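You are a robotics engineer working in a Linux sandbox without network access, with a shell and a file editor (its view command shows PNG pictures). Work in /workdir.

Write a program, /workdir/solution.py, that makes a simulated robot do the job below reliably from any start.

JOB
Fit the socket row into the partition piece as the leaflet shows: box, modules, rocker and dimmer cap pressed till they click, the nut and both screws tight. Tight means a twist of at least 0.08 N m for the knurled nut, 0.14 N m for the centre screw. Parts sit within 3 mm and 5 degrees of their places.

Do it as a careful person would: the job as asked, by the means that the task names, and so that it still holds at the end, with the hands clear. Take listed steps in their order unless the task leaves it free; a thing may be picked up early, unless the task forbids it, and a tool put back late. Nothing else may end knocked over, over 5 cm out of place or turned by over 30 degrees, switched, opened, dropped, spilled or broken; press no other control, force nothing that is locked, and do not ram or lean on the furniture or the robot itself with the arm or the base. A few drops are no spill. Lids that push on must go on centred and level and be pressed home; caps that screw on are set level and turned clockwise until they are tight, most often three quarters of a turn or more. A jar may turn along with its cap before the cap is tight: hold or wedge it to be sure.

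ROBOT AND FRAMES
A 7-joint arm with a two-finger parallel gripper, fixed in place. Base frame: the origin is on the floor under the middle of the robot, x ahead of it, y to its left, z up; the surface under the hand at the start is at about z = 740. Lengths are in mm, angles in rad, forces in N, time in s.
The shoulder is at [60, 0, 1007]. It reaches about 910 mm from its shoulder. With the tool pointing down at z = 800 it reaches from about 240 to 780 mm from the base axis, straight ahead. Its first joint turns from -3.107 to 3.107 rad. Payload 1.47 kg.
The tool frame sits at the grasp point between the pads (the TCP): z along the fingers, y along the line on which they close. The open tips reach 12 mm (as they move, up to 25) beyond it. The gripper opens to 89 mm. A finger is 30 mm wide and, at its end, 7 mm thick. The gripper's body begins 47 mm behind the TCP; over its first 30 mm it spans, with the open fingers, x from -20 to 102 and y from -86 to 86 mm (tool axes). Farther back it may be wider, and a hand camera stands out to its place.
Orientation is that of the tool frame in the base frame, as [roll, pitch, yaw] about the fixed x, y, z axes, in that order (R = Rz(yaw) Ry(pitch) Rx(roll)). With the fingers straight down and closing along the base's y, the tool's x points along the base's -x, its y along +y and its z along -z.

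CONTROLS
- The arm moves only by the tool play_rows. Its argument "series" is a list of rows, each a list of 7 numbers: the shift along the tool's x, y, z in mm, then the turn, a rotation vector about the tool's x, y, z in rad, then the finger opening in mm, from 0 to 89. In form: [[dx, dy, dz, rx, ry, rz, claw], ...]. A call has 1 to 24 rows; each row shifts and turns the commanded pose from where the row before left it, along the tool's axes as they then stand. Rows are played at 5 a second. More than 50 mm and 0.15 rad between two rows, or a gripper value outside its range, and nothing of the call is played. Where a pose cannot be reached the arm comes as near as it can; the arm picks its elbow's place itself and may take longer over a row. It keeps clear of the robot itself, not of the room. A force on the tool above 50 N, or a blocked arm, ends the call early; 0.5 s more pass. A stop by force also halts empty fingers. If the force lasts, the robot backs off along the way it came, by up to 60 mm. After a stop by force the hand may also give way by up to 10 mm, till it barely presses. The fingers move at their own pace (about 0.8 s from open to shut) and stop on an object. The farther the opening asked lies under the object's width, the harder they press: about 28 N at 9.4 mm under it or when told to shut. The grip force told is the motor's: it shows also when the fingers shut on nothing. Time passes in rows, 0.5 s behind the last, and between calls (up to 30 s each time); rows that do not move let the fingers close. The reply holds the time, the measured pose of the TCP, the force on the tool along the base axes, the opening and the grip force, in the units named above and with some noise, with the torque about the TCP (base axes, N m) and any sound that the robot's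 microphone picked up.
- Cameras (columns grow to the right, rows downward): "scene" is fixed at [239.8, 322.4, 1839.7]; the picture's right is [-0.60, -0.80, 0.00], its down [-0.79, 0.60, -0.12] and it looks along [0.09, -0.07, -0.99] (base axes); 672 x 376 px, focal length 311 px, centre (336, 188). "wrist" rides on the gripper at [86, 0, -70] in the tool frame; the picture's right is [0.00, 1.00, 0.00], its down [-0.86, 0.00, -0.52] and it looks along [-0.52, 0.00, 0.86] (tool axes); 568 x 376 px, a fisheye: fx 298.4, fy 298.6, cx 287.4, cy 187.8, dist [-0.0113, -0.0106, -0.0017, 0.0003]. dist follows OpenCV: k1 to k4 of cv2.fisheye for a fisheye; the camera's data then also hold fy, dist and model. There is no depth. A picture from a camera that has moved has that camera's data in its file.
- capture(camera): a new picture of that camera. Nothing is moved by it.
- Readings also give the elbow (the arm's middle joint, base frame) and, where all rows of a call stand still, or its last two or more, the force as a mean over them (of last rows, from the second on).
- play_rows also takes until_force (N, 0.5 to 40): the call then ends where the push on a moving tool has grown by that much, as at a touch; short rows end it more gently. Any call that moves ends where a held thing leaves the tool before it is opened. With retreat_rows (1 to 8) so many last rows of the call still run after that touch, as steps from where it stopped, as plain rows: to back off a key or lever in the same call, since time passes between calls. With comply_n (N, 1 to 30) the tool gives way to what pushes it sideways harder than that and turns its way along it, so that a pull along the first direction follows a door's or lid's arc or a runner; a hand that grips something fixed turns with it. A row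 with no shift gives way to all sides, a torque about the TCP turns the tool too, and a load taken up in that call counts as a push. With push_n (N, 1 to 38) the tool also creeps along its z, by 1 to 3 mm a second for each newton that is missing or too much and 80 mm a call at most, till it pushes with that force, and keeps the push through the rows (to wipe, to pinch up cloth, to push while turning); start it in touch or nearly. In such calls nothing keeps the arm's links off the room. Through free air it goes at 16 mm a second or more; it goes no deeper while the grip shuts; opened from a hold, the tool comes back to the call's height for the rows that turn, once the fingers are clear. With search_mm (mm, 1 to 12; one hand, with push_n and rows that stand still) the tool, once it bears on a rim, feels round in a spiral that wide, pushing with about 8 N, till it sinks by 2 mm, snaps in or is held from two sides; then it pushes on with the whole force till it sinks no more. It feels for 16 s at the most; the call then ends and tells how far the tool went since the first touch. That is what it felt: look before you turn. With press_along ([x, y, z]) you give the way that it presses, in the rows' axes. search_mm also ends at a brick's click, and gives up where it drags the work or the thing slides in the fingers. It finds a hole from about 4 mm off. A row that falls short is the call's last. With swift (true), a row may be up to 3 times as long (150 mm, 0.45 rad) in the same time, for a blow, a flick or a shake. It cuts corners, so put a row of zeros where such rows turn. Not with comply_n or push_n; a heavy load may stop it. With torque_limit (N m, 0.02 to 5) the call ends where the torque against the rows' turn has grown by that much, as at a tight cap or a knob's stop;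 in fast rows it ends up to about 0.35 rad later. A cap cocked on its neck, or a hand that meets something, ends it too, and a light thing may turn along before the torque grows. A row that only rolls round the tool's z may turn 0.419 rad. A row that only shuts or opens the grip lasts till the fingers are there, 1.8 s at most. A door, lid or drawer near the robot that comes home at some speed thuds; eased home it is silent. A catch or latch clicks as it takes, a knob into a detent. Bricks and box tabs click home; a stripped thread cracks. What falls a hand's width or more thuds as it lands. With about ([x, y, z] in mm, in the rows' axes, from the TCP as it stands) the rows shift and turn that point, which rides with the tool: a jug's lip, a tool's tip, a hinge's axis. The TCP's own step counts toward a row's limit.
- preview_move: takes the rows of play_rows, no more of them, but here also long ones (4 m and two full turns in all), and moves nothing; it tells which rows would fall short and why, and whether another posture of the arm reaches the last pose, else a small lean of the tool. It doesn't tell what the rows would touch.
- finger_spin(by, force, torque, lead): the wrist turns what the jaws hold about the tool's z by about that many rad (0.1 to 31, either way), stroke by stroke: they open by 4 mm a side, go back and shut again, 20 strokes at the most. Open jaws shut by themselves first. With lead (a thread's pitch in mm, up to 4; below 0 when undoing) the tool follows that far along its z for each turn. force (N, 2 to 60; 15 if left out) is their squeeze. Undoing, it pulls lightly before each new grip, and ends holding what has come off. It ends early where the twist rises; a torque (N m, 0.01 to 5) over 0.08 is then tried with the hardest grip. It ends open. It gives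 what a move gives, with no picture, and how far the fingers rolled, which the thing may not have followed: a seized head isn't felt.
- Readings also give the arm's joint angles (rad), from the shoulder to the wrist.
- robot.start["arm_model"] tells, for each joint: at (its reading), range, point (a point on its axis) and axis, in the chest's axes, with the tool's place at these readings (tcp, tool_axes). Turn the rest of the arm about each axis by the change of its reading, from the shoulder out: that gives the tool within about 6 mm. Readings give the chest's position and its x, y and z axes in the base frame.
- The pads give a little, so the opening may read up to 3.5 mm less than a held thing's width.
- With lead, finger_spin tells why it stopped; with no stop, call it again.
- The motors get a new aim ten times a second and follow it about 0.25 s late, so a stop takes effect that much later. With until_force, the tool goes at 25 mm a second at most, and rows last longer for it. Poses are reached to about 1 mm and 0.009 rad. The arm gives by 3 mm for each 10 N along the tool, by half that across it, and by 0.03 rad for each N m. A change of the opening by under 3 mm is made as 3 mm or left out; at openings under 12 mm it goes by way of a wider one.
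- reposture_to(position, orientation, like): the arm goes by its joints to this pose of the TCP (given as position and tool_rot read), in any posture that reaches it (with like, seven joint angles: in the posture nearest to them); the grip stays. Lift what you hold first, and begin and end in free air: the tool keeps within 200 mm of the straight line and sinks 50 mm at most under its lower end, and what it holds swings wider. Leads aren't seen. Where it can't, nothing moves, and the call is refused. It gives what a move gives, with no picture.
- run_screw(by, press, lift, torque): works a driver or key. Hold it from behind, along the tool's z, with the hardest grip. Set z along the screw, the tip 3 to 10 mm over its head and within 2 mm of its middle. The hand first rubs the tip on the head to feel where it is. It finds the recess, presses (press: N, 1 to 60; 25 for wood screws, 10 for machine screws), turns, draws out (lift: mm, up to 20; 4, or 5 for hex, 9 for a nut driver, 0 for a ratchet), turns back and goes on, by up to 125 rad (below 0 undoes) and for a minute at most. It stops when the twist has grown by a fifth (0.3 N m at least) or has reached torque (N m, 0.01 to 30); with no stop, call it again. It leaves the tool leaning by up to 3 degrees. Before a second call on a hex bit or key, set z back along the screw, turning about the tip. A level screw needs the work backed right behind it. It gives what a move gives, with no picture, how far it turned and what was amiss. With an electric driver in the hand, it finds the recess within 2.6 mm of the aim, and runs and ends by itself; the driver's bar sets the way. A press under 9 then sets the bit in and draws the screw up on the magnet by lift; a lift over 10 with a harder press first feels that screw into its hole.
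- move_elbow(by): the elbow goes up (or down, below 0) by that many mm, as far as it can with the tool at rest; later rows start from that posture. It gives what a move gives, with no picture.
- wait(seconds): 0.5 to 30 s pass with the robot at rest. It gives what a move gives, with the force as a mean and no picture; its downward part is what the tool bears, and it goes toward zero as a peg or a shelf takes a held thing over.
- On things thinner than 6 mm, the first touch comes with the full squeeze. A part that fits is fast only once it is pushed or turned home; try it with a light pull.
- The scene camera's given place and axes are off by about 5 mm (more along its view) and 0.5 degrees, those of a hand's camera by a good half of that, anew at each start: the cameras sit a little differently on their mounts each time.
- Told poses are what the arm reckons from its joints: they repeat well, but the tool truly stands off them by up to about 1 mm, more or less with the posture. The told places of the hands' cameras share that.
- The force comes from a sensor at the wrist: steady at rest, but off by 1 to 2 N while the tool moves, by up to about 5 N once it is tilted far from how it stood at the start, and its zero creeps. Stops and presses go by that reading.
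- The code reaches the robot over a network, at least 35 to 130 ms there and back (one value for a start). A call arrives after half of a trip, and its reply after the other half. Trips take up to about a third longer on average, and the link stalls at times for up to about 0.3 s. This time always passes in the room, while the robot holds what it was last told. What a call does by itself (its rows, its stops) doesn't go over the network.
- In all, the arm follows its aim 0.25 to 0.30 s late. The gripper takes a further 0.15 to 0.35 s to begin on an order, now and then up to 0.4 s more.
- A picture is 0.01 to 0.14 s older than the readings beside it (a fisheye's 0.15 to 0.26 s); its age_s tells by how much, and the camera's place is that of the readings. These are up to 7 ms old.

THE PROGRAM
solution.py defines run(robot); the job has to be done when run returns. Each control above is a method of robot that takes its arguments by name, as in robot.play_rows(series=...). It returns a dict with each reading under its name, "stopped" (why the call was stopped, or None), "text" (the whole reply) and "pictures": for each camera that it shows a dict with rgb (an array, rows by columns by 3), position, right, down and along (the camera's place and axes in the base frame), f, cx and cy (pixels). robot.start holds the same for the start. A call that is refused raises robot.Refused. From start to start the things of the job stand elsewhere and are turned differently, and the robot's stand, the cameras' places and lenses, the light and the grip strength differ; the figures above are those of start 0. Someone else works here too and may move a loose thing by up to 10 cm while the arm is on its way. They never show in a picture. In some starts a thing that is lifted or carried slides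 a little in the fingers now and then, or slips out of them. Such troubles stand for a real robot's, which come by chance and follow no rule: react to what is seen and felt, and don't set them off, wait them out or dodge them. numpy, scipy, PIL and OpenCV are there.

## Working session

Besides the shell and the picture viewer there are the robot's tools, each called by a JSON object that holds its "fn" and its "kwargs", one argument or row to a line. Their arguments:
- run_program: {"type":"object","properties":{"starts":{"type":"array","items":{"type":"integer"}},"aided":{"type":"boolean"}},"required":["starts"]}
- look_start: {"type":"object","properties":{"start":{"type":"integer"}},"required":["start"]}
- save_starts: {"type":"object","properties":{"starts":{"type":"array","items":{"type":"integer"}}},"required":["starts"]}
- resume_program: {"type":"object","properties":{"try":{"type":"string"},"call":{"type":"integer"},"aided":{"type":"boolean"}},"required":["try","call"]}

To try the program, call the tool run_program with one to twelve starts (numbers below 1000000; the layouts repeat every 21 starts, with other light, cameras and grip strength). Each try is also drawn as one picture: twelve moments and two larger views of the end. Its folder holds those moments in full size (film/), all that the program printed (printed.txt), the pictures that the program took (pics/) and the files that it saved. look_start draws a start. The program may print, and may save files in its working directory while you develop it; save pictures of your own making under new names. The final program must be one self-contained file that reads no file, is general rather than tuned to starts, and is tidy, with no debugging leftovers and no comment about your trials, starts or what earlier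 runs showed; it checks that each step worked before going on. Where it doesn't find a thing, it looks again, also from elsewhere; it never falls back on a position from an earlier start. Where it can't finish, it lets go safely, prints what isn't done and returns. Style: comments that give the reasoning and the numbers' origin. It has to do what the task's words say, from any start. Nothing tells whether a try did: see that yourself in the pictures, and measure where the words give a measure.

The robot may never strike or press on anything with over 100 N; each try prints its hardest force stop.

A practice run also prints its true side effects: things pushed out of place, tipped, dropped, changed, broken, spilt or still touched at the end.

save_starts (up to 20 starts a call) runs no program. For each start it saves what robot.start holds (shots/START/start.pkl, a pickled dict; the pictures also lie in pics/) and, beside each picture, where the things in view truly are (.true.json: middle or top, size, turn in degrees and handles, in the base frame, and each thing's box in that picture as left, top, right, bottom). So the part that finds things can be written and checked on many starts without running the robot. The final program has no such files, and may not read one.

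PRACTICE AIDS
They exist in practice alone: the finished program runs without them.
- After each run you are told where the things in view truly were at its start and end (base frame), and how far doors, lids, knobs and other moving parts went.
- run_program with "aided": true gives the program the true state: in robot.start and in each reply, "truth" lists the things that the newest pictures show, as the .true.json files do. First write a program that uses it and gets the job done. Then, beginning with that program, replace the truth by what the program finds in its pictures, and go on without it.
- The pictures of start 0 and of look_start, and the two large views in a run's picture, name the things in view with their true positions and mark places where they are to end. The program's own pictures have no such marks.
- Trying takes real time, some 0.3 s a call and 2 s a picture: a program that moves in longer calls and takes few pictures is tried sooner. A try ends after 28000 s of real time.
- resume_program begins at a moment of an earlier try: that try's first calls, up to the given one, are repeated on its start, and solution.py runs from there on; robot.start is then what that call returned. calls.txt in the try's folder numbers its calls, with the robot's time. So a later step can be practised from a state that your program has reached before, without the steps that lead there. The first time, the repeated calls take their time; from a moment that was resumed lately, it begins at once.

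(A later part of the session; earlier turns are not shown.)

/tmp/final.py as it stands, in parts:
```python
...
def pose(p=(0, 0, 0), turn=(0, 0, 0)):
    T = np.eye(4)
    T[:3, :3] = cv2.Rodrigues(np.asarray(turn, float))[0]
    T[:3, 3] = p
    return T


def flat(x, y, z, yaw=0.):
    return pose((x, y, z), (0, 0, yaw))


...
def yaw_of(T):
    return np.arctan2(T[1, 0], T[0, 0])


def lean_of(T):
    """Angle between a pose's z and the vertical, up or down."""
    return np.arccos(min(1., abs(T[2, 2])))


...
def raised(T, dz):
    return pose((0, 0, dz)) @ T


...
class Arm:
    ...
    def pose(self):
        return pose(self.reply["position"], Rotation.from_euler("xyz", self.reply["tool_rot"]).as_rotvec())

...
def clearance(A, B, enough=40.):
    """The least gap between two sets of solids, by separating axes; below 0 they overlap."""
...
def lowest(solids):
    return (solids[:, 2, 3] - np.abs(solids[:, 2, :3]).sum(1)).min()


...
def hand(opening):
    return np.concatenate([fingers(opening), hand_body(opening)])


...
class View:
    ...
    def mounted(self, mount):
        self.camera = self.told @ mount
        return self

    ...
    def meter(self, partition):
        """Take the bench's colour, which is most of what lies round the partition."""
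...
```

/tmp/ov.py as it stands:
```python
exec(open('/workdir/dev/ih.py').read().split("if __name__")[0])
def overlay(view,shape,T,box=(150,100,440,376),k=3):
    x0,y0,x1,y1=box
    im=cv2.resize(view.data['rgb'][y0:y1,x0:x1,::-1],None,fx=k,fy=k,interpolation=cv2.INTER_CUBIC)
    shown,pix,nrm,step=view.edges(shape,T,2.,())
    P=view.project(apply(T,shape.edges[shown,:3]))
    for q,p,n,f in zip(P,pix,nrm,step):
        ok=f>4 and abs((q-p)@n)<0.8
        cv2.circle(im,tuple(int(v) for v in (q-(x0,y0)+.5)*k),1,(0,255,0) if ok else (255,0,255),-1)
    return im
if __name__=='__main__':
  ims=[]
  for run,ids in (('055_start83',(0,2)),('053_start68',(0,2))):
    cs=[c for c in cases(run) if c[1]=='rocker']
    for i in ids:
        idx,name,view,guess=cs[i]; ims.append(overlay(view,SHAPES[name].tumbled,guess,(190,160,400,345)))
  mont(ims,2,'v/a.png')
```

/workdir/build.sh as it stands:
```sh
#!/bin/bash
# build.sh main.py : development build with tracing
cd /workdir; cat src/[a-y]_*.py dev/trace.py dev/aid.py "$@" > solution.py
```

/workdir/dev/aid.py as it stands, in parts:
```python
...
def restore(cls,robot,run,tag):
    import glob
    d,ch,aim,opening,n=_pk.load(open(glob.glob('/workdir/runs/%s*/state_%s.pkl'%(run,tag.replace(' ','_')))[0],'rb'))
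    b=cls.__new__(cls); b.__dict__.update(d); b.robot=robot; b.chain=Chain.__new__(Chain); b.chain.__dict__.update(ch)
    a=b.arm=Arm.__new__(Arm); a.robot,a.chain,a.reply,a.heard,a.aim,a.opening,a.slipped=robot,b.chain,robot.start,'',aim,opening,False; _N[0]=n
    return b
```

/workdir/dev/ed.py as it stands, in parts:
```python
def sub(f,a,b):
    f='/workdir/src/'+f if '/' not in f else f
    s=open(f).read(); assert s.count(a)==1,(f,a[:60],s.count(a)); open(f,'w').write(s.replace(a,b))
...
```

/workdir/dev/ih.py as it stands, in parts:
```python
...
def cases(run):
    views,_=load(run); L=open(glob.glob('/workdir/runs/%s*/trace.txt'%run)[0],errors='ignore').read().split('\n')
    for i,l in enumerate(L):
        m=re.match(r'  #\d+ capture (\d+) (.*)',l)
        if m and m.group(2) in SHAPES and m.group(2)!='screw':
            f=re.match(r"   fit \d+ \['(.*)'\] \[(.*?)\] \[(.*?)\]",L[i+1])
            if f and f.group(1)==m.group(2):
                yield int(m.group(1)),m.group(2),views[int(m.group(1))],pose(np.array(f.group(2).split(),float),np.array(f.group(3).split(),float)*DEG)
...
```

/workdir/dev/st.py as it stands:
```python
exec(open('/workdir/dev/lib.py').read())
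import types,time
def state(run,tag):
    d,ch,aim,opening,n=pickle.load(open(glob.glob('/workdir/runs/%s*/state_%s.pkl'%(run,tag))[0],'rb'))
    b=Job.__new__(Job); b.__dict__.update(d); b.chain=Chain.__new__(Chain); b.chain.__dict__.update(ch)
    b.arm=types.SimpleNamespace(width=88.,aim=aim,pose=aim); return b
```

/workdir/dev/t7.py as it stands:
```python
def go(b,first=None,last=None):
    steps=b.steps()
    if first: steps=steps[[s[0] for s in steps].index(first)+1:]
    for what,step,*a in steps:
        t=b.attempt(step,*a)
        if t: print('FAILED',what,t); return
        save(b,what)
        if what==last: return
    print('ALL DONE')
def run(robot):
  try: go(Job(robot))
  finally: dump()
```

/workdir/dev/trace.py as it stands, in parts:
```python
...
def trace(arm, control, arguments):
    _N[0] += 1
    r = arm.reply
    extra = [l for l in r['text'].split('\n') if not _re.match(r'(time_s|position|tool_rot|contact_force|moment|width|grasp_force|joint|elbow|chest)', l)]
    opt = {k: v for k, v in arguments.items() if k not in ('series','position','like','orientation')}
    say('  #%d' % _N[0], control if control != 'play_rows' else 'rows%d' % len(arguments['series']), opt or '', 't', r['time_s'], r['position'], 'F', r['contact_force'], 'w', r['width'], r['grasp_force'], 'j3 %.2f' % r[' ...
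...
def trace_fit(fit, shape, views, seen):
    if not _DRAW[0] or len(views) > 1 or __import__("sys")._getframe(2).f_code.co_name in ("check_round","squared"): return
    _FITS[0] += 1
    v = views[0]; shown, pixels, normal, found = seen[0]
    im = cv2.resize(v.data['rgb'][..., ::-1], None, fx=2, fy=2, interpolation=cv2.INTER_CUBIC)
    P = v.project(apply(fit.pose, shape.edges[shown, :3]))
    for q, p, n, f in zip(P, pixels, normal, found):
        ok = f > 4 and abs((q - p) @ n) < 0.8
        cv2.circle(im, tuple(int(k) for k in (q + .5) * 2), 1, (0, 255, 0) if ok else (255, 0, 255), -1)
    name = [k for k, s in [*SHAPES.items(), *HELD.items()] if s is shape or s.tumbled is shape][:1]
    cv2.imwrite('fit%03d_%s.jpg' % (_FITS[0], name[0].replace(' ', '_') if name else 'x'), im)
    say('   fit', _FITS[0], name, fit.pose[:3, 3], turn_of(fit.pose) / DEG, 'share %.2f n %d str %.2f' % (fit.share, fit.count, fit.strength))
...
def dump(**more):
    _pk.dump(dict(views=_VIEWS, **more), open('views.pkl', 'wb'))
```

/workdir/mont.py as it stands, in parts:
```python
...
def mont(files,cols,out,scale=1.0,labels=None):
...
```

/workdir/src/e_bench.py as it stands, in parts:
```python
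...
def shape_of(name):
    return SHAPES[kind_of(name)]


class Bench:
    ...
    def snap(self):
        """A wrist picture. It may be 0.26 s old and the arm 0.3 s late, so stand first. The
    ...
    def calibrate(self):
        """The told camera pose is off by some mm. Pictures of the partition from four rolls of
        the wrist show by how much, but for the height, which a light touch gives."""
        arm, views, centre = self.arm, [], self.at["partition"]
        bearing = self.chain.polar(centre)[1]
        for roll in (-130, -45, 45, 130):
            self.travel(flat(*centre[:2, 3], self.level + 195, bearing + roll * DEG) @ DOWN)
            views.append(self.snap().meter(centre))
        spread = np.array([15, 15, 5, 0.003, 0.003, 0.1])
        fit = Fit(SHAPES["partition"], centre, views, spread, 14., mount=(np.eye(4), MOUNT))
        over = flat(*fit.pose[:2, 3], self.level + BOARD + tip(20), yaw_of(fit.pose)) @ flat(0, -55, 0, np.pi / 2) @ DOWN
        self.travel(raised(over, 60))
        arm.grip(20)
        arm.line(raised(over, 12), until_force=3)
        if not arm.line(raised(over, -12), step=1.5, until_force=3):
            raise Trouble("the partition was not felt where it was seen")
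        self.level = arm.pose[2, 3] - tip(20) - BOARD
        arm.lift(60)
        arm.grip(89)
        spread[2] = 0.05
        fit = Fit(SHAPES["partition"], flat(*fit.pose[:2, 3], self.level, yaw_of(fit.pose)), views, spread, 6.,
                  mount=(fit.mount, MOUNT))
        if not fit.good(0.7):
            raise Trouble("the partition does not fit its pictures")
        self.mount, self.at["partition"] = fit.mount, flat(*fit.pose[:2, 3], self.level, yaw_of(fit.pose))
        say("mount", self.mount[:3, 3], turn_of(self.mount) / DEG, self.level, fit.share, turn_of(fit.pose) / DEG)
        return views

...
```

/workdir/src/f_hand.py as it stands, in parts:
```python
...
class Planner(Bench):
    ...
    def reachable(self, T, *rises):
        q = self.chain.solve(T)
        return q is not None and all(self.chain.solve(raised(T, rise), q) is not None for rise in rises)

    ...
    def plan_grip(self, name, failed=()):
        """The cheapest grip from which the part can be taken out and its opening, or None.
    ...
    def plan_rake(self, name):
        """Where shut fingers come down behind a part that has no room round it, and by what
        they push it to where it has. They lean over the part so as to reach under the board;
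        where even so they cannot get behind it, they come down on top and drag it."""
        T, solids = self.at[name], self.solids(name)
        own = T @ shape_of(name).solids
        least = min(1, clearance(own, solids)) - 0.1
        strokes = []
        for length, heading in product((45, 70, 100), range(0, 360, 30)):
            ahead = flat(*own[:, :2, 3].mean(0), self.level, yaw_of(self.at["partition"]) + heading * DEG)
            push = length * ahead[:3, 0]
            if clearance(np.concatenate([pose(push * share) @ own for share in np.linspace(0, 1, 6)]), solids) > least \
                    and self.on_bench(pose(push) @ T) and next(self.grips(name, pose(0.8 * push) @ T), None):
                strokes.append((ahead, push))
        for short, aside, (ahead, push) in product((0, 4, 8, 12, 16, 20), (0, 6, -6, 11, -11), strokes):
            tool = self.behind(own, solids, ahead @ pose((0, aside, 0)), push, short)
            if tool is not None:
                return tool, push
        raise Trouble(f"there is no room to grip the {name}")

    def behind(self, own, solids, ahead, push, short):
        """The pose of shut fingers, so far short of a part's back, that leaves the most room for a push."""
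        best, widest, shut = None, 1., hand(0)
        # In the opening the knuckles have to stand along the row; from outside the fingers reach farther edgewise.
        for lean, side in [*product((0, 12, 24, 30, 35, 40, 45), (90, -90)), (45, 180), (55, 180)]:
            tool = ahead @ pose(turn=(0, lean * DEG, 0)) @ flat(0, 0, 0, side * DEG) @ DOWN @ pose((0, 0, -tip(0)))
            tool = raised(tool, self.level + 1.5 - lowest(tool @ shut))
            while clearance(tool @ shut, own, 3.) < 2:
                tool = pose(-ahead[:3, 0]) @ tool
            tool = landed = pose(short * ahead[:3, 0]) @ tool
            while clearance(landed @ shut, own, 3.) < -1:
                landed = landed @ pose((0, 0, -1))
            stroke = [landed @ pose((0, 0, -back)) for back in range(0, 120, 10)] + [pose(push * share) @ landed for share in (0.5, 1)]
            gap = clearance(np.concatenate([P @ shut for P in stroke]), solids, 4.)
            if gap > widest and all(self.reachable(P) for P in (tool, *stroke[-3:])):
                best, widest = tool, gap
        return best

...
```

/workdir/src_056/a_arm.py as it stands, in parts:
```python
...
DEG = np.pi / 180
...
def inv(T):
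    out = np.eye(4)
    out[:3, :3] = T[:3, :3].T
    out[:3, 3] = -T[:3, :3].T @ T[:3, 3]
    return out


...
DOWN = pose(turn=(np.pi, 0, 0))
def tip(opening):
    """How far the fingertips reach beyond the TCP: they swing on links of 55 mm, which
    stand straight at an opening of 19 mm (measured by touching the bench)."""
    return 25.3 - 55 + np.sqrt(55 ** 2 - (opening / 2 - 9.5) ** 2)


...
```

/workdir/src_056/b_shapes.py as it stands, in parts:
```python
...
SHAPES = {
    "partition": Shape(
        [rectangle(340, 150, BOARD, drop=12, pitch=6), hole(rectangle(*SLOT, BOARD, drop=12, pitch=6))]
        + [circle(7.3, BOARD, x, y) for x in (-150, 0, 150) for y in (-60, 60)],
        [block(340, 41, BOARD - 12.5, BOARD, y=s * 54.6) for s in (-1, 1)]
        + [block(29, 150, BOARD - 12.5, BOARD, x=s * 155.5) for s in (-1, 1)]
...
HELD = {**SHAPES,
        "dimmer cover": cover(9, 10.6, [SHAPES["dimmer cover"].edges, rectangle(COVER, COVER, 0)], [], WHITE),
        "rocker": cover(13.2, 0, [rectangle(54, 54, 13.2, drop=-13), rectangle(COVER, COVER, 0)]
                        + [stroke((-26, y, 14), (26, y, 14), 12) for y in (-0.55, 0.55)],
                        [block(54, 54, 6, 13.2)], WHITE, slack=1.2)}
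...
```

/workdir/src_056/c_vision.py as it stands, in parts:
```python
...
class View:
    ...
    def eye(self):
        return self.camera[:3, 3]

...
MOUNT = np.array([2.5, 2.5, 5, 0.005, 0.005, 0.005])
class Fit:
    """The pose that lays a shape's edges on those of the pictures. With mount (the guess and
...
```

```bash
cd /workdir; cat > /tmp/e.py <<'EOF'
import sys; sys.path.insert(0,'dev')
from ed import *
sub('src/e_bench.py','''        spread = np.array([15, 15, 5, 0.003, 0.003, 0.1])
        fit = Fit(SHAPES["partition"], centre, views, spread, 14., mount=(np.eye(4), MOUNT))
''','''        # Each picture alone puts it off to another side, by up to 15 mm; their mean is about right.
        shape, spread = SHAPES["partition"], np.array([15, 15, 5, 0.003, 0.003, 0.1])
        guesses = [centre @ pose((x, y, 0)) for x, y in product((-15, 0, 15), repeat=2)]
        seen = [max((Fit(shape, guess, [view], spread * (1, 1, 1, 3, 3, 1), 10.) for guess in guesses),
                    key=lambda fit: fit.strength).pose for view in views]
        centre = flat(*np.mean(seen, 0)[:2, 3], self.level, yaw_of(centre))
        shift = np.mean([(centre - T)[:3, 3] @ view.told[:3, :3] for view, T in zip(views, seen)], 0)
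        fit = Fit(shape, centre, views, spread, 8., mount=(pose(shift), MOUNT))
''')
sub('src/e_bench.py','''        fit = Fit(SHAPES["partition"], flat(*fit.pose[:2, 3], self.level, yaw_of(fit.pose)), views, spread, 6.,
                  mount=(fit.mount, MOUNT))''','''        fit = Fit(shape, flat(*fit.pose[:2, 3], self.level, yaw_of(fit.pose)), views, spread, 6., mount=(fit.mount, MOUNT))''')
sub('src/e_bench.py','''            views.append(self.snap().meter(centre))
''','''            views.append(self.snap().mounted(np.eye(4)).meter(centre))
''')
sub('dev/trace.py','''in ("check_round","squared")''','''in ("check_round","squared","<genexpr>")''')
EOF
python3 /tmp/e.py; cat > /tmp/a.py <<'EOF'
exec(open('/workdir/dev/st.py').read())
b=state('056_start96','trouble128'); W=b.at['partition']; name='nut'
T=W@pose((-139.5,-16.5,0)); b.at['nut']=T
solids=b.solids(name); own=T@shape_of(name).solids; shut=hand(0)
ahead=flat(*own[:, :2, 3].mean(0), b.level, yaw_of(W)); push=70*ahead[:3,0]
for short,aside in product((12,20),(11,16)):
  for lean,side in product((24,35,40,45),(90,-90)):
    tool = ahead @ pose((0,aside,0)) @ pose(turn=(0, lean * DEG, 0)) @ flat(0, 0, 0, side * DEG) @ DOWN @ pose((0, 0, -tip(0)))
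    tool = raised(tool, b.level + 1.5 - lowest(tool @ shut))
    while clearance(tool @ shut, own, 3.) < 2: tool = pose(-ahead[:3, 0]) @ tool
    tool = landed = pose(short * ahead[:3, 0]) @ tool
    while clearance(landed @ shut, own, 3.) < -1: landed = landed @ pose((0, 0, -1))
    stroke = [landed @ pose((0, 0, -back)) for back in range(0, 120, 10)] + [pose(push * share) @ landed for share in (0.5, 1)]
    g=np.array([[clearance((P@shut)[i:i+1],solids,9.) for i in range(len(shut))] for P in stroke])
    print(short,aside,lean,side,(inv(W)@landed@pose((0,0,tip(0))))[:3,3],'gap %.1f'%g.min(),np.unravel_index(g.argmin(),g.shape),[b.reachable(P) for P in (tool,*stroke[-3:])])
EOF
python3 /tmp/a.py
```

```text
12 11 24 90 [-154.25   -5.5    11.66] gap -11.4 (np.int64(0), np.int64(2)) [True, True, True, True]
12 11 24 -90 [-154.25   -5.5    11.66] gap -11.4 (np.int64(0), np.int64(8)) [True, True, True, True]
12 11 35 90 [-158.78   -5.5     7.97] gap -8.9 (np.int64(0), np.int64(3)) [True, True, True, True]
12 11 35 -90 [-158.78   -5.5     7.97] gap -8.9 (np.int64(0), np.int64(9)) [True, True, True, True]
12 11 40 90 [-158.29   -5.5     9.83] gap -6.1 (np.int64(0), np.int64(2)) [True, True, True, True]
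12 11 40 -90 [-158.29   -5.5     9.83] gap -6.1 (np.int64(0), np.int64(8)) [True, True, True, True]
12 11 45 90 [-158.55   -5.5    11.4 ] gap -2.7 (np.int64(0), np.int64(2)) [True, True, True, True]
12 11 45 -90 [-158.55   -5.5    11.4 ] gap -2.7 (np.int64(0), np.int64(8)) [True, True, True, True]
12 16 24 90 [-154.25   -0.5    11.66] gap -11.4 (np.int64(0), np.int64(2)) [True, True, True, True]
12 16 24 -90 [-154.25   -0.5    11.66] gap -11.4 (np.int64(0), np.int64(8)) [True, True, True, True]
12 16 35 90 [-158.78   -0.5     7.97] gap -8.9 (np.int64(0), np.int64(3)) [True, True, True, True]
12 16 35 -90 [-158.78   -0.5     7.97] gap -8.9 (np.int64(0), np.int64(9)) [True, True, True, True]
12 16 40 90 [-158.29   -0.5     9.83] gap -6.1 (np.int64(0), np.int64(2)) [True, True, True, True]
12 16 40 -90 [-158.29   -0.5     9.83] gap -6.1 (np.int64(0), np.int64(8)) [True, True, True, True]
12 16 45 90 [-158.55   -0.5    11.4 ] gap -2.7 (np.int64(0), np.int64(2)) [True, True, True, True]
12 16 45 -90 [-158.55   -0.5    11.4 ] gap -2.7 (np.int64(0), np.int64(8)) [True, True, True, True]
20 11 24 90 [-146.25   -5.5    11.66] gap -6.3 (np.int64(0), np.int64(2)) [True, True, True, True]
20 11 24 -90 [-146.25   -5.5    11.66] gap -6.3 (np.int64(0), np.int64(8)) [True, True, True, True]
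20 11 35 90 [-147.91   -5.5    12.07] gap 0.5 (np.int64(0), np.int64(2)) [True, True, True, True]
20 11 35 -90 [-147.91   -5.5    12.07] gap 0.5 (np.int64(0), np.int64(8)) [True, True, True, True]
20 11 40 90 [-147.71   -5.5    12.89] gap -0.4 (np.int64(13), np.int64(14)) [True, True, True, True]
20 11 40 -90 [-147.71   -5.5    12.89] gap -0.4 (np.int64(12), np.int64(14)) [True, True, True, True]
20 11 45 90 [-148.43   -5.5    13.52] gap -0.4 (np.int64(12), np.int64(14)) [True, True, True, True]
20 11 45 -90 [-148.43   -5.5    13.52] gap -0.4 (np.int64(12), np.int64(14)) [True, True, True, True]
20 16 24 90 [-146.25   -0.5    11.66] gap -6.3 (np.int64(0), np.int64(2)) [True, True, True, True]
20 16 24 -90 [-146.25   -0.5    11.66] gap -6.3 (np.int64(0), np.int64(8)) [True, True, True, True]
20 16 35 90 [-147.91   -0.5    12.07] gap 0.5 (np.int64(0), np.int64(2)) [True, True, True, True]
20 16 35 -90 [-147.91   -0.5    12.07] gap 0.5 (np.int64(0), np.int64(8)) [True, True, True, True]
20 16 40 90 [-147.71   -0.5    12.89] gap 3.7 (np.int64(0), np.int64(3)) [True, True, True, True]
20 16 40 -90 [-147.71   -0.5    12.89] gap 3.7 (np.int64(0), np.int64(9)) [True, True, True, True]
20 16 45 90 [-148.43   -0.5    13.52] gap 3.0 (np.int64(0), np.int64(17)) [True, True, True, True]
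20 16 45 -90 [-148.43   -0.5    13.52] gap 3.0 (np.int64(0), np.int64(17)) [True, True, True, True]
```

```bash
cd /workdir; cat > /tmp/e.py <<'EOF'
import sys; sys.path.insert(0,'dev')
from ed import *
sub('src/f_hand.py','''product((0, 4, 8, 12, 16, 20), (0, 6, -6, 11, -11), strokes)''','''product(range(0, 32, 4), (0, 8, -8, 16, -16), strokes)''')
sub('src/f_hand.py','''        # In the opening the knuckles have to stand along the row; from outside the fingers reach farther edgewise.
        for lean, side in [*product((0, 12, 24, 30, 35, 40, 45), (90, -90)), (45, 180), (55, 180)]:''','''        for lean, side in product((0, 12, 24, 35, 40, 45), (90, -90)):''')
sub('src/f_hand.py','''                landed = landed @ pose((0, 0, -1))
''','''                landed = landed @ pose((0, 0, -1))
            if clearance(pose(3 * ahead[:3, 0]) @ landed @ shut, own, 3.) > 0:
                continue
''')
EOF
python3 /tmp/e.py; cat > /tmp/a.py <<'EOF'
exec(open('/workdir/dev/st.py').read())
b=state('056_start96','trouble128'); W=b.at['partition']
C=((-139.5,-16.5),(-120,0),(-130,25),(-150,0),(-150,-20),(-158,5),(-165,0),(150,0),(160,20),(170,-20),(135,-25),(165,0))
for x,y in C[int(sys.argv[1])::2]:
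    b.at['nut']=W@pose((x,y,0)); t=time.time()
    try:
        if b.plan_grip('nut'): print(x,y,'grip'); continue
        tool,push=b.plan_rake('nut'); print(x,y,(inv(W)@tool@pose((0,0,tip(0))))[:3,3],lean_of(tool)/DEG,W[:3,:3].T@push,W[:3,:3].T@tool[:3,1],end=' ')
    except Trouble as e: print(x,y,e,end=' ')
    print(round(time.time()-t),flush=True)
EOF
(python3 /tmp/a.py 0 > /tmp/o1.txt & python3 /tmp/a.py 1 > /tmp/o2.txt; wait); cat /tmp/o1.txt /tmp/o2.txt
```

```text
-139.5 -16.5 [-159.5    -0.5     6.45] 45.00000000000001 [70.  0.  0.] [-0.71 -0.    0.71] 11
-130 25 [-147.      9.      5.52] 34.999999999999986 [70.  0.  0.] [ 0.82  0.   -0.57] 25
-150 -20 [-158.     -4.      6.45] 45.00000000000001 [100.   0.   0.] [-0.71 -0.    0.71] 10
-165 0 there is no room to grip the nut 2
160 20 [152.    20.     6.45] 45.00000000000001 [45.  0.  0.] [-0.71 -0.    0.71] 51
135 -25 [148.    -9.     5.52] 35.00000000000002 [-70.   0.   0.] [ 0.82 -0.    0.57] 37
-120 0 [-146.   -0.    6.] 39.99999999999999 [70.  0.  0.] [ 0.77 -0.   -0.64] 7
-150 0 [-158.     -0.      6.45] 45.00000000000001 [100.   0.   0.] [-0.71 -0.    0.71] 7
-158 5 there is no room to grip the nut 8
150 0 [158.    -0.     6.45] 45.0 [-100.    0.    0.] [-0.71  0.   -0.71] 44
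170 -20 [150.   -20.     6.45] 44.999999999999986 [45.  0.  0.] [ 0.71  0.   -0.71] 37
165 0 [153.     0.     6.45] 44.999999999999986 [45.  0.  0.] [ 0.71  0.   -0.71] 56
```

```bash
cd /workdir; cat > /tmp/r.py <<'EOF'
def run(robot):
  b=restore(Job,robot,'056_start96','trouble128'); b.grip=None
  b.at['nut']=flat(*b.at['nut'][:2,3],b.level)
  try: go(b,'finding the parts','clearing the opening')
  finally: dump()
EOF
./build.sh dev/t7.py /tmp/r.py; sed -n '126,131p' runs/056_start96/calls.txt | cut -c1-150
```

```text
126 214.4 s reposture_to
127 215.2 s play_rows
128 215.2 s capture
129 243.5 s play_rows
130 266.8 s play_rows
131 288.9 s play_rows
```

{"fn": "resume_program", "kwargs": {
  "try": "056_start96",
  "call": 128
}}

```text
start 96: the program ran to its end; ended at 314 s after 52 calls; force stops 0; side effects: none; picture: runs/057_start96/film.png
truly, at the start (base frame, mm): four-way frame middle [252.0, 493.0, 746.0], turned 50.0 degrees; socket cover middle [92.0, 476.0, 747.0], turned 50.0 degrees; data cover middle [221.0, 626.0, 747.0], turned -55.0 degrees; dimmer cover middle [144.0, 566.0, 744.0], turned -39.0 degrees; cavity box middle [350.0, 212.0, 765.0], turned -38.0 degrees; power module middle [531.0, 94.0, 759.0], turned 65.0 degrees; data module middle [565.0, -21.0, 759.0], turned -56.0 degrees; switch module middle [664.0, 78.0, 759.0], turned 39.0 degrees; dimmer module middle [462.0, 28.0, 770.0], turned -43.0 degrees; switch rocker middle [332.0, 750.0, 747.0], turned -64.0 degrees; knurled nut middle [362.0, 407.0, 744.0], turned 74.0 degrees; dimmer cap middle [639.0, 234.0, 751.0], turned 36.0 degrees; electric cross screwdriver middle [188.0, 724.0, 899.0], turned 45.0 degrees; way bar (green end pushed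 in: it drives in; red: o middle [192.0, 721.0, 848.0], slid to 5.0 (shut -5.0, open 5.0); cross screwdriver middle [66.0, 587.0, 755.0], turned 45.0 degrees; electric cross screwdriver shaft middle [188.0, 725.0, 795.0], turned to -0.0 degrees (shut 0.0, open 360.0)
truly, at the end (base frame, mm): four-way frame middle [252.0, 493.0, 746.0], turned 50.0 degrees; socket cover middle [92.0, 476.0, 747.0], turned 50.0 degrees; data cover middle [221.0, 626.0, 747.0], turned -55.0 degrees; dimmer cover middle [144.0, 566.0, 744.0], turned -39.0 degrees; cavity box middle [350.0, 212.0, 765.0], turned -38.0 degrees; power module middle [531.0, 94.0, 759.0], turned 65.0 degrees; data module middle [565.0, -21.0, 759.0], turned -56.0 degrees; switch module middle [664.0, 78.0, 759.0], turned 39.0 degrees; dimmer module middle [462.0, 28.0, 770.0], turned -43.0 degrees; switch rocker middle [332.0, 750.0, 747.0], turned -64.0 degrees; knurled nut middle [223.0, 336.0, 744.0], turned 172.0 degrees; dimmer cap middle [639.0, 234.0, 751.0], turned 36.0 degrees; cross screwdriver middle [66.0, 587.0, 755.0], turned 45.0 degrees; blank module middle [-27.0, 621.0, 779.0], turned -45.0 degrees; electric cross screwdriver middle [188.0, 724.0, 899.0], turned 45.0 degrees; tool block middle [188.0, 725.0, 775.0], turned 45.0 degrees
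truly, parts that move: way bar (green end pushed in: it drives in; red: o slides from -5 (shut) to 5 (open) mm: 5 at the start, 5 to 5 on the way, 5 at the end; electric cross screwdriver shaft turns from 0 (shut) to 360 (open) degrees: -0 at the start, -0 to -0 on the way, -0 at the end
```

```bash
cd /workdir; grep -v "^   fit\|rows1 \|reposture\|capture" runs/057_start96/trace.txt | cut -c1-200; echo ------ 94; grep -n "TROUBLE" runs/056_start94/trace.txt; n=$(grep -n "grip dimmer cover" runs/056_start94/trace.txt | head -1 | cut -d: -f1); sed -n "$n,+150p" runs/056_start94/trace.txt | grep -v "rows1 \|reposture\|^led" | cut -c1-190 | head -120
```

```text
rake nut [ 49.39 -49.6    0.  ] 45.00000000000001
  #130 rows3  t 234.1 [381.3, 388.2, 841.4] F [0.4, 0.3, 0.2] w 0.0 22.1 j3 -0.02 
  #131 rows18 {'until_force': 4} t 238.3 [336.2, 433.5, 777.7] F [0.0, -0.1, -0.3] w 0.0 21.9 j3 0.06 
  #132 rows10 {'until_force': 3} t 240.5 [329.9, 440.0, 769.3] F [0.2, 0.4, -0.1] w 0.0 21.6 j3 0.07 stopped in row 8: FORCE
  #134 rows24 {'until_force': 10} t 246.7 [378.9, 392.6, 769.4] F [-2.3, 2.1, 6.0] w 0.0 21.2 j3 0.01 
  #135 rows8  t 248.9 [434.5, 334.6, 845.0] F [0.3, 0.0, 0.0] w 0.0 21.5 j3 -0.07 
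  #136 rows3  t 251.1 [434.6, 334.7, 844.8] F [0.2, 0.2, -0.3] w 88.9 0.2 j3 -0.07 
close [364.57 382.51 744.4 ] merit 0.46 share 1.00 [364.73 382.28 744.27] tilt 176
grip nut heading -75.00000000000003 lean 0.0017060743246059284 opening 31.0 tool [ 2.07 -7.73 25.69] 21 False cost 12.0
  #161 rows3  t 283.6 [308.3, 296.8, 871.3] F [-0.2, 0.0, 0.2] w 88.9 0.1 j3 0.03 
  #165 rows3  t 288.6 [371.2, 386.9, 855.5] F [0.2, 0.4, -0.2] w 31.3 0.2 j3 0.04 
  #167 rows13 {'until_force': 6} t 292.9 [371.4, 386.7, 765.2] F [0.5, 0.1, 0.2] w 31.3 0.1 j3 0.04 
  #168 rows3  t 294.5 [371.5, 386.7, 765.3] F [0.4, 0.1, 0.3] w 19.1 27.8 j3 0.04 
  #169 rows4  t 295.9 [371.1, 387.0, 855.0] F [0.3, 0.5, -0.1] w 19.1 27.7 j3 0.05 
in hand [-8.72  0.09 25.69] [ -0.09   0.12 -75.  ]
  #172 rows16  t 302.4 [215.0, 340.4, 855.2] F [0.6, -0.1, -0.4] w 19.1 27.3 j3 0.24 
in hand [-8.74  0.14 25.57] [ -0.05   0.07 -75.  ]
  #176 rows16 {'until_force': 4} t 308.0 [214.7, 340.4, 777.7] F [0.1, 0.1, 0.0] w 19.1 27.5 j3 0.06 
  #177 rows9 {'until_force': 3} t 310.4 [214.5, 340.3, 765.3] F [0.1, 0.3, 0.9] w 19.1 27.9 j3 0.06 stopped in row 9: FORCE
set down -0.15636935825421006 roll 0.0 lean 0.07779760405560378
  #178 rows3  t 312.0 [214.5, 340.3, 765.3] F [0.3, 0.5, 0.3] w 31.7 0.0 j3 0.06 
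  #179 rows3  t 313.2 [214.5, 340.3, 805.6] F [-0.2, 0.9, -0.1] w 31.7 0.1 j3 0.07 
  #180 rows2  t 314.2 [214.2, 340.1, 856.2] F [0.3, 0.3, 0.3] w 31.7 0.1 j3 0.07 
== saved clearing the opening at call 180
------ 94
1170:TROUBLE the dimmer cover does not come down on the frame
1324:TROUBLE the dimmer cover does not come down on the frame
grip dimmer cover heading 90.0 lean 0.0011839544234001837 opening 71.0 tool [-0.    0.   22.67] 55.0 True cost 0.0
  #568 rows3  t 911.0 [494.4, -145.2, 926.9] F [0.4, -0.5, -0.3] w 88.9 0.1 j3 -0.02 
  #571 capture 90 None
   fit 268 ['dimmer cover'] [418.14 247.9  740.  ] [  0.02  -0.01 -87.04] share 0.94 n 85 str 0.79
  #572 rows3  t 917.2 [419.0, 247.6, 852.8] F [-0.1, 0.0, -0.4] w 70.9 0.0 j3 0.05 
  #574 rows13 {'until_force': 6} t 921.7 [418.1, 247.8, 762.0] F [0.4, -0.1, 0.0] w 70.9 0.1 j3 0.05 
  #575 rows3  t 923.8 [418.1, 247.9, 762.4] F [0.3, -0.2, 0.2] w 55.1 28.0 j3 0.05 
  #576 rows4  t 925.3 [417.7, 248.0, 853.0] F [0.2, -0.2, -0.7] w 55.1 27.2 j3 0.07 
  #578 capture 91 dimmer cover
   fit 269 ['dimmer cover'] [418.03 248.06 830.09] [  0.19  -0.28 -86.79] share 1.00 n 75 str 0.70
in hand [ 0.23  0.02 22.51] [ 0.26  0.21 89.99]
  #579 rows22  t 931.5 [496.5, -217.0, 906.9] F [0.3, -0.2, -0.5] w 54.7 27.8 j3 -0.39 
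  #582 capture 92 dimmer cover
   fit 270 ['dimmer cover'] [ 498.41 -217.47  884.82] [  0.24  -0.05 -89.5 ] share 0.81 n 75 str 0.54
   fit 271 ['dimmer cover'] [ 495.65 -217.22  889.53] [  0.71  -0.41 -89.46] share 0.42 n 74 str 0.23
   fit 272 ['dimmer cover'] [ 496.91 -216.65  883.12] [ -0.76   0.85 -89.66] share 0.86 n 73 str 0.59
   fit 273 ['dimmer cover'] [ 497.1  -216.68  882.56] [  0.62  -0.29 -89.48] share 0.78 n 74 str 0.50
   fit 274 ['dimmer cover'] [ 497.12 -216.59  874.4 ] [ -0.52   0.77 -89.57] share 0.33 n 73 str 0.21
   fit 275 ['dimmer cover'] [ 496.65 -217.05  872.27] [  0.9   -0.66 -89.53] share 0.32 n 74 str 0.21
   fit 276 ['dimmer cover'] [ 480.08 -216.81  884.87] [ -0.8    1.04 -89.65] share 0.17 n 80 str 0.07
   fit 277 ['dimmer cover'] [ 484.97 -216.65  885.53] [ -0.58   0.7  -89.83] share 0.12 n 76 str 0.04
   fit 278 ['dimmer cover'] [ 488.25 -216.36  884.23] [  0.23  -0.02 -89.71] share 0.16 n 74 str 0.07
   fit 279 ['dimmer cover'] [ 491.3  -216.88  884.26] [ -1.11   1.4  -89.52] share 0.41 n 73 str 0.24
   fit 280 ['dimmer cover'] [ 496.93 -216.67  883.15] [ -0.74   0.84 -89.65] share 0.86 n 73 str 0.59
   fit 281 ['dimmer cover'] [ 498.15 -216.39  884.5 ] [  0.1    0.05 -89.44] share 0.84 n 73 str 0.57
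   fit 282 ['dimmer cover'] [ 502.45 -216.61  882.38] [  0.23  -0.03 -89.64] share 0.35 n 77 str 0.25
   fit 283 ['dimmer cover'] [ 507.01 -216.61  882.77] [ -1.3    1.44 -89.76] share 0.25 n 81 str 0.14
   fit 284 ['dimmer cover'] [ 510.56 -216.55  882.78] [ -1.93   2.1  -89.68] share 0.16 n 83 str 0.10
in hand [ 1.8   0.81 22.77] [ 0.35  0.3  89.79]
   fit 285 ['partition'] [ 495.45 -110.26  739.98] [ -0.    -0.03 -89.82] share 0.98 n 94 str 0.72
  #583 rows2 {'until_force': 8} t 936.6 [494.1, -215.8, 867.0] F [0.1, 0.2, -0.1] w 54.7 27.8 j3 0.02 
  #584 rows19 {'until_force': 5} t 940.5 [494.9, -216.6, 841.3] F [0.5, 0.3, 1.0] w 54.7 27.7 j3 0.01 stopped in row 16: FORCE
landed 8.4956727641827 [106.91   0.34  78.51]
  #585 rows4  t 941.9 [494.1, -215.7, 846.2] F [-1.9, 1.1, 13.0] w 54.7 27.7 j3 0.02 
  #586 rows2  t 943.0 [494.3, -215.9, 846.2] F [-2.9, 2.3, 14.0] w 54.7 28.0 j3 0.02 
  #587 rows2  t 944.0 [495.4, -216.9, 841.9] F [1.8, 0.5, 5.5] w 54.7 27.6 j3 0.01 
  #588 rows2  t 945.0 [495.4, -217.3, 841.4] F [1.3, -0.1, 3.9] w 54.7 27.2 j3 0.01 
  #589 rows2  t 946.1 [496.5, -218.0, 841.3] F [-1.2, 1.3, 5.7] w 54.7 27.3 j3 0.01 
  #590 rows2  t 947.1 [496.5, -218.0, 841.4] F [-2.3, 2.1, 6.3] w 54.7 27.7 j3 0.01 
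  #591 rows2  t 948.1 [496.4, -218.0, 841.3] F [0.6, 0.8, 4.9] w 54.7 27.2 j3 0.01 
  #592 rows2  t 949.2 [496.0, -217.8, 841.3] F [1.5, 0.0, 4.5] w 54.7 27.7 j3 0.01 
  #593 rows2  t 950.2 [495.5, -217.3, 841.2] F [2.4, -1.0, 4.0] w 54.7 28.1 j3 0.01 
  #594 rows2  t 951.2 [495.4, -217.2, 841.2] F [3.9, -2.0, 3.2] w 54.7 27.7 j3 0.01 
  #595 rows2  t 952.2 [494.7, -216.2, 843.7] F [5.6, -2.7, -2.6] w 54.7 27.3 j3 0.01 
  #596 rows8 {'until_force': 5} t 953.5 [493.8, -216.0, 844.9] F [2.4, -0.3, 0.8] w 54.7 27.8 j3 0.01 stopped in row 3: FORCE
landed 12.095672764182723 [106.43  -0.57  82.13]
  #597 rows4  t 954.9 [494.5, -216.8, 842.3] F [0.2, 0.9, 1.5] w 54.7 27.2 j3 0.01 
  #598 rows2  t 956.0 [494.0, -215.9, 841.8] F [1.1, -0.3, 1.3] w 54.7 27.6 j3 0.01 
  #599 rows2  t 957.0 [494.8, -216.3, 841.4] F [1.7, -0.3, -0.4] w 54.7 28.1 j3 0.01 
  #600 rows7 {'until_force': 5} t 958.3 [495.1, -216.1, 840.9] F [1.3, 0.8, 0.0] w 54.7 27.8 j3 0.01 stopped in row 3: FORCE
landed 8.095672764182723 [106.52   0.56  78.12]
  #601 rows4  t 959.7 [495.0, -216.7, 841.0] F [-1.4, -0.5, 5.5] w 54.7 27.9 j3 0.02 
  #602 rows2  t 960.8 [495.0, -216.7, 841.1] F [-0.4, 1.7, 5.6] w 54.7 27.7 j3 0.02 
  #603 rows2  t 961.8 [494.7, -217.2, 840.9] F [0.8, 1.5, 5.3] w 54.7 27.7 j3 0.02 
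  #604 rows2  t 962.8 [494.4, -217.6, 840.9] F [1.4, 1.9, 5.1] w 54.7 27.6 j3 0.02 
  #605 rows2  t 963.8 [494.4, -217.6, 841.0] F [3.1, 2.5, 4.7] w 54.7 27.1 j3 0.02 
  #606 rows2  t 964.9 [494.4, -217.7, 841.0] F [3.5, 4.2, 5.1] w 54.7 27.5 j3 0.02 
  #607 rows2  t 965.9 [494.3, -217.9, 841.2] F [1.7, 1.7, 4.7] w 54.7 27.5 j3 0.02 
  #608 rows2  t 966.9 [494.4, -218.0, 841.1] F [0.1, 1.4, 5.2] w 54.7 27.6 j3 0.02 
  #609 rows2  t 968.0 [494.5, -218.0, 841.1] F [-0.4, -0.3, 5.2] w 54.7 27.5 j3 0.02 
  #610 rows2  t 969.0 [495.0, -217.3, 840.7] F [-0.3, -1.3, 5.0] w 54.7 27.7 j3 0.02 
  #611 rows2  t 970.0 [494.5, -217.1, 844.4] F [0.5, 0.8, 0.7] w 54.7 27.9 j3 0.01 
  #612 rows8 {'until_force': 5} t 971.5 [494.7, -216.7, 840.9] F [0.7, 0.8, 0.6] w 54.7 27.3 j3 0.01 stopped in row 4: FORCE
landed 8.095672764182723 [107.07   0.17  78.12]
  #613 rows4  t 972.9 [495.6, -216.5, 842.2] F [0.1, 2.7, 6.2] w 54.7 27.5 j3 -0.00 
  #614 rows2  t 973.9 [495.6, -216.5, 842.2] F [-0.5, 1.2, 6.2] w 54.7 28.2 j3 -0.00 
  #615 rows2  t 975.0 [495.7, -216.5, 842.2] F [-1.9, 0.7, 6.7] w 54.7 27.7 j3 -0.00 
  #616 rows2  t 976.0 [495.8, -216.4, 842.3] F [-2.3, -1.0, 6.6] w 54.7 27.2 j3 -0.00 
  #617 rows2  t 977.0 [496.5, -216.2, 842.0] F [-2.2, -1.9, 6.0] w 54.7 28.0 j3 -0.00 
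  #618 rows2  t 978.0 [496.8, -215.7, 842.0] F [-2.5, -2.9, 6.4] w 54.7 28.3 j3 -0.00 
  #619 rows2  t 979.1 [496.7, -215.7, 841.9] F [-0.7, -1.2, 5.9] w 54.7 27.9 j3 -0.00 
  #620 rows2  t 980.1 [496.7, -215.7, 841.9] F [0.6, -0.5, 5.4] w 54.7 27.7 j3 -0.00 
  #621 rows2  t 981.2 [496.7, -215.8, 841.8] F [1.3, 1.3, 5.7] w 54.7 27.6 j3 0.00 
  #622 rows2  t 982.2 [496.2, -216.4, 841.7] F [1.5, 3.0, 5.9] w 54.7 27.3 j3 0.00 
  #623 rows2  t 983.2 [494.7, -216.8, 843.8] F [1.4, 1.2, -0.5] w 54.7 27.3 j3 0.01 
  #624 rows8 {'until_force': 5} t 985.0 [495.7, -216.6, 840.4] F [1.7, 1.2, 0.8] w 54.7 27.3 j3 0.01 stopped in row 6: FORCE
landed 7.595672764182723 [106.96   1.1   77.61]
  #625 rows4  t 986.4 [495.4, -217.2, 841.1] F [4.7, -0.2, 3.7] w 54.7 28.1 j3 0.01 
  #626 rows2  t 987.5 [495.5, -217.2, 841.1] F [0.5, 1.5, 6.8] w 54.7 27.6 j3 0.01 
  #627 rows2  t 988.5 [496.2, -218.0, 841.3] F [-0.7, 1.4, 7.2] w 54.7 28.0 j3 0.01 
  #628 rows2  t 989.5 [496.4, -218.0, 841.3] F [-2.3, 2.7, 8.1] w 54.7 27.5 j3 0.01 
  #629 rows2  t 990.6 [496.4, -218.0, 841.3] F [-4.0, 4.3, 9.0] w 54.7 27.4 j3 0.01 
  #630 rows2  t 991.6 [496.5, -218.0, 841.3] F [-5.7, 4.2, 9.5] w 54.7 27.6 j3 0.01 
  #631 rows2  t 992.6 [496.6, -217.9, 841.3] F [-2.5, 2.8, 8.3] w 54.7 27.8 j3 0.01 
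  #632 rows2  t 993.7 [496.5, -217.9, 841.2] F [0.6, 1.6, 6.6] w 54.7 27.8 j3 0.01 
  #633 rows2  t 994.7 [496.3, -217.9, 841.1] F [1.8, -0.1, 5.9] w 54.7 27.5 j3 0.01 
  #634 rows2  t 995.7 [496.1, -217.7, 841.1] F [3.1, -1.0, 5.3] w 54.7 27.9 j3 0.01 
  #635 rows2  t 996.8 [494.6, -216.8, 842.7] F [4.3, -0.4, -1.7] w 54.7 27.7 j3 0.00 
  #636 rows7 {'until_force': 5} t 998.2 [494.6, -216.8, 840.8] F [2.9, 1.6, -0.1] w 54.7 27.8 j3 0.00 stopped in row 4: FORCE
landed 7.9956727641827 [107.15   0.04  78.02]
TROUBLE the dimmer cover does not come down on the frame
== saved trouble636 at call 636
  #637 rows6  t 1000.0 [493.4, -217.2, 920.8] F [0.2, 0.0, -0.4] w 54.7 27.5 j3 -0.00 
  #638 rows23  t 1007.3 [441.8, 170.6, 852.4] F [0.3, 0.2, -0.3] w 54.7 27.6 j3 0.42 
  #641 capture 93 dimmer cover
   fit 286 ['dimmer cover'] [442.9  170.49 828.35] [  0.1   -0.41 -89.54] share 0.88 n 73 str 0.49
in hand [ 0.86  0.03 23.95] [ 0.57  0.56 89.94]
  #642 rows16 {'until_force': 4} t 1013.4 [444.0, 169.5, 775.4] F [-0.1, 0.3, -0.4] w 54.7 27.3 j3 0.37 
  #643 rows9 {'until_force': 3} t 1015.7 [444.4, 169.5, 765.0] F [-0.2, 0.4, 0.2] w 54.7 26.9 j3 0.36 stopped in row 8: FORCE
set down 1.0391430916550917 roll 0.0 lean 0.720360230150775
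  #644 rows3  t 1017.6 [444.4, 169.4, 765.0] F [-0.2, 0.2, -0.5] w 67.3 0.1 j3 0.36 
  #645 rows2  t 1018.7 [443.4, 169.8, 804.9] F [-0.1, 0.1, 0.0] w 67.3 0.1 j3 0.40 
  #646 rows2  t 1019.8 [443.2, 169.8, 855.3] F [-0.3, 0.2, -0.5] w 67.3 0.1 j3 0.41 
grip dimmer cover heading 90.0 lean 1.2074182697257333e-06 opening 71.0 tool [-0.    0.   22.67] 55.0 True cost 0.0
  #647 rows3  t 1021.8 [443.7, 169.8, 855.2] F [-0.3, 0.2, -0.2] w 88.9 0.1 j3 0.41 
```

```bash
cd /workdir; sed -n '1175,1420p' runs/056_start94/trace.txt | grep  "in hand\|landed\|capture\|TROUBLE\|seated\|grip" | cut -c1-160; cat > /tmp/a.py <<'EOF'
exec(open('/tmp/ov.py').read().split("if __name__=='__main__':\n  ims")[0])
ims=[]
for idx,name,view,guess in cases('056_start94'):
    if name=='dimmer cover':
        print(idx,(inv(view.tool)@guess)[:3,3])
        ims.append(overlay(view,HELD[name],guess,(170,150,420,345)))
mont(ims[:6],2,'v/a.png')
EOF
python3 /tmp/a.py
```

```text
  #641 capture 93 dimmer cover
in hand [ 0.86  0.03 23.95] [ 0.57  0.56 89.94]
grip dimmer cover heading 90.0 lean 1.2074182697257333e-06 opening 71.0 tool [-0.    0.   22.67] 55.0 True cost 0.0
  #650 capture 94 None
  #657 capture 95 dimmer cover
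in hand [-0.25  0.05 22.58] [ 0.2   0.12 89.57]
  #661 capture 96 dimmer cover
in hand [ 2.09  1.26 22.85] [ 0.08 -0.06 89.49]
landed 12.045816679760492 [106.97   0.94  82.07]
landed 9.445816679760469 [107.12   0.96  79.46]
landed 9.545816679760492 [107.27   0.84  79.57]
landed 9.745816679760537 [108.05   1.36  79.76]
landed 9.645816679760514 [107.75   0.79  79.65]
landed 9.545816679760492 [107.42   0.92  79.55]
TROUBLE the dimmer cover does not come down on the frame
  #723 capture 97 dimmer cover
in hand [-0.04  0.08 26.39] [ 0.21  0.09 89.48]
grip dimmer cover heading 90.0 lean 1.2074182697257333e-06 opening 71.0 tool [-0.    0.   22.67] 55.0 True cost 0.0
  #732 capture 98 None
  #739 capture 99 dimmer cover
in hand [ 0.05  0.02 23.06] [ 0.19  0.13 89.66]
  #743 capture 100 dimmer cover
in hand [ 0.02  0.03 23.15] [ 0.18  0.09 89.64]
landed 5.3283206421687055 [106.77  -0.65  75.35]
  #752 capture 101 dimmer cover
in hand [-0.45  0.04 25.72] [ 0.38  0.24 90.03]
landed 4.3625526863040704 [106.25  -1.11  74.38]
landed 1.662552686304025 [106.18  -0.38  71.68]
  #762 capture 102 dimmer cover
in hand [-0.48  0.03 25.8 ] [ 0.44  0.3  90.12]
seated off dimmer cover [0.41 0.15 1.69]
  #767 capture 103 None
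grip nut heading 45.0 lean 0.001146990161335664 opening 37.0 tool [-0.    0.   25.69] 21 True cost 0.0
  #771 capture 104 None
91 [ 0.23  0.02 22.51]
92 [ 1.8   0.81 22.77]
93 [ 0.87  0.03 23.94]
95 [-0.25  0.05 22.58]
96 [ 2.09  1.25 22.85]
97 [ 1.95  1.16 23.02]
99 [ 0.05  0.03 23.06]
100 [ 0.02  0.03 23.15]
101 [-0.45  0.04 25.72]
102 [-0.48  0.03 25.79]
```

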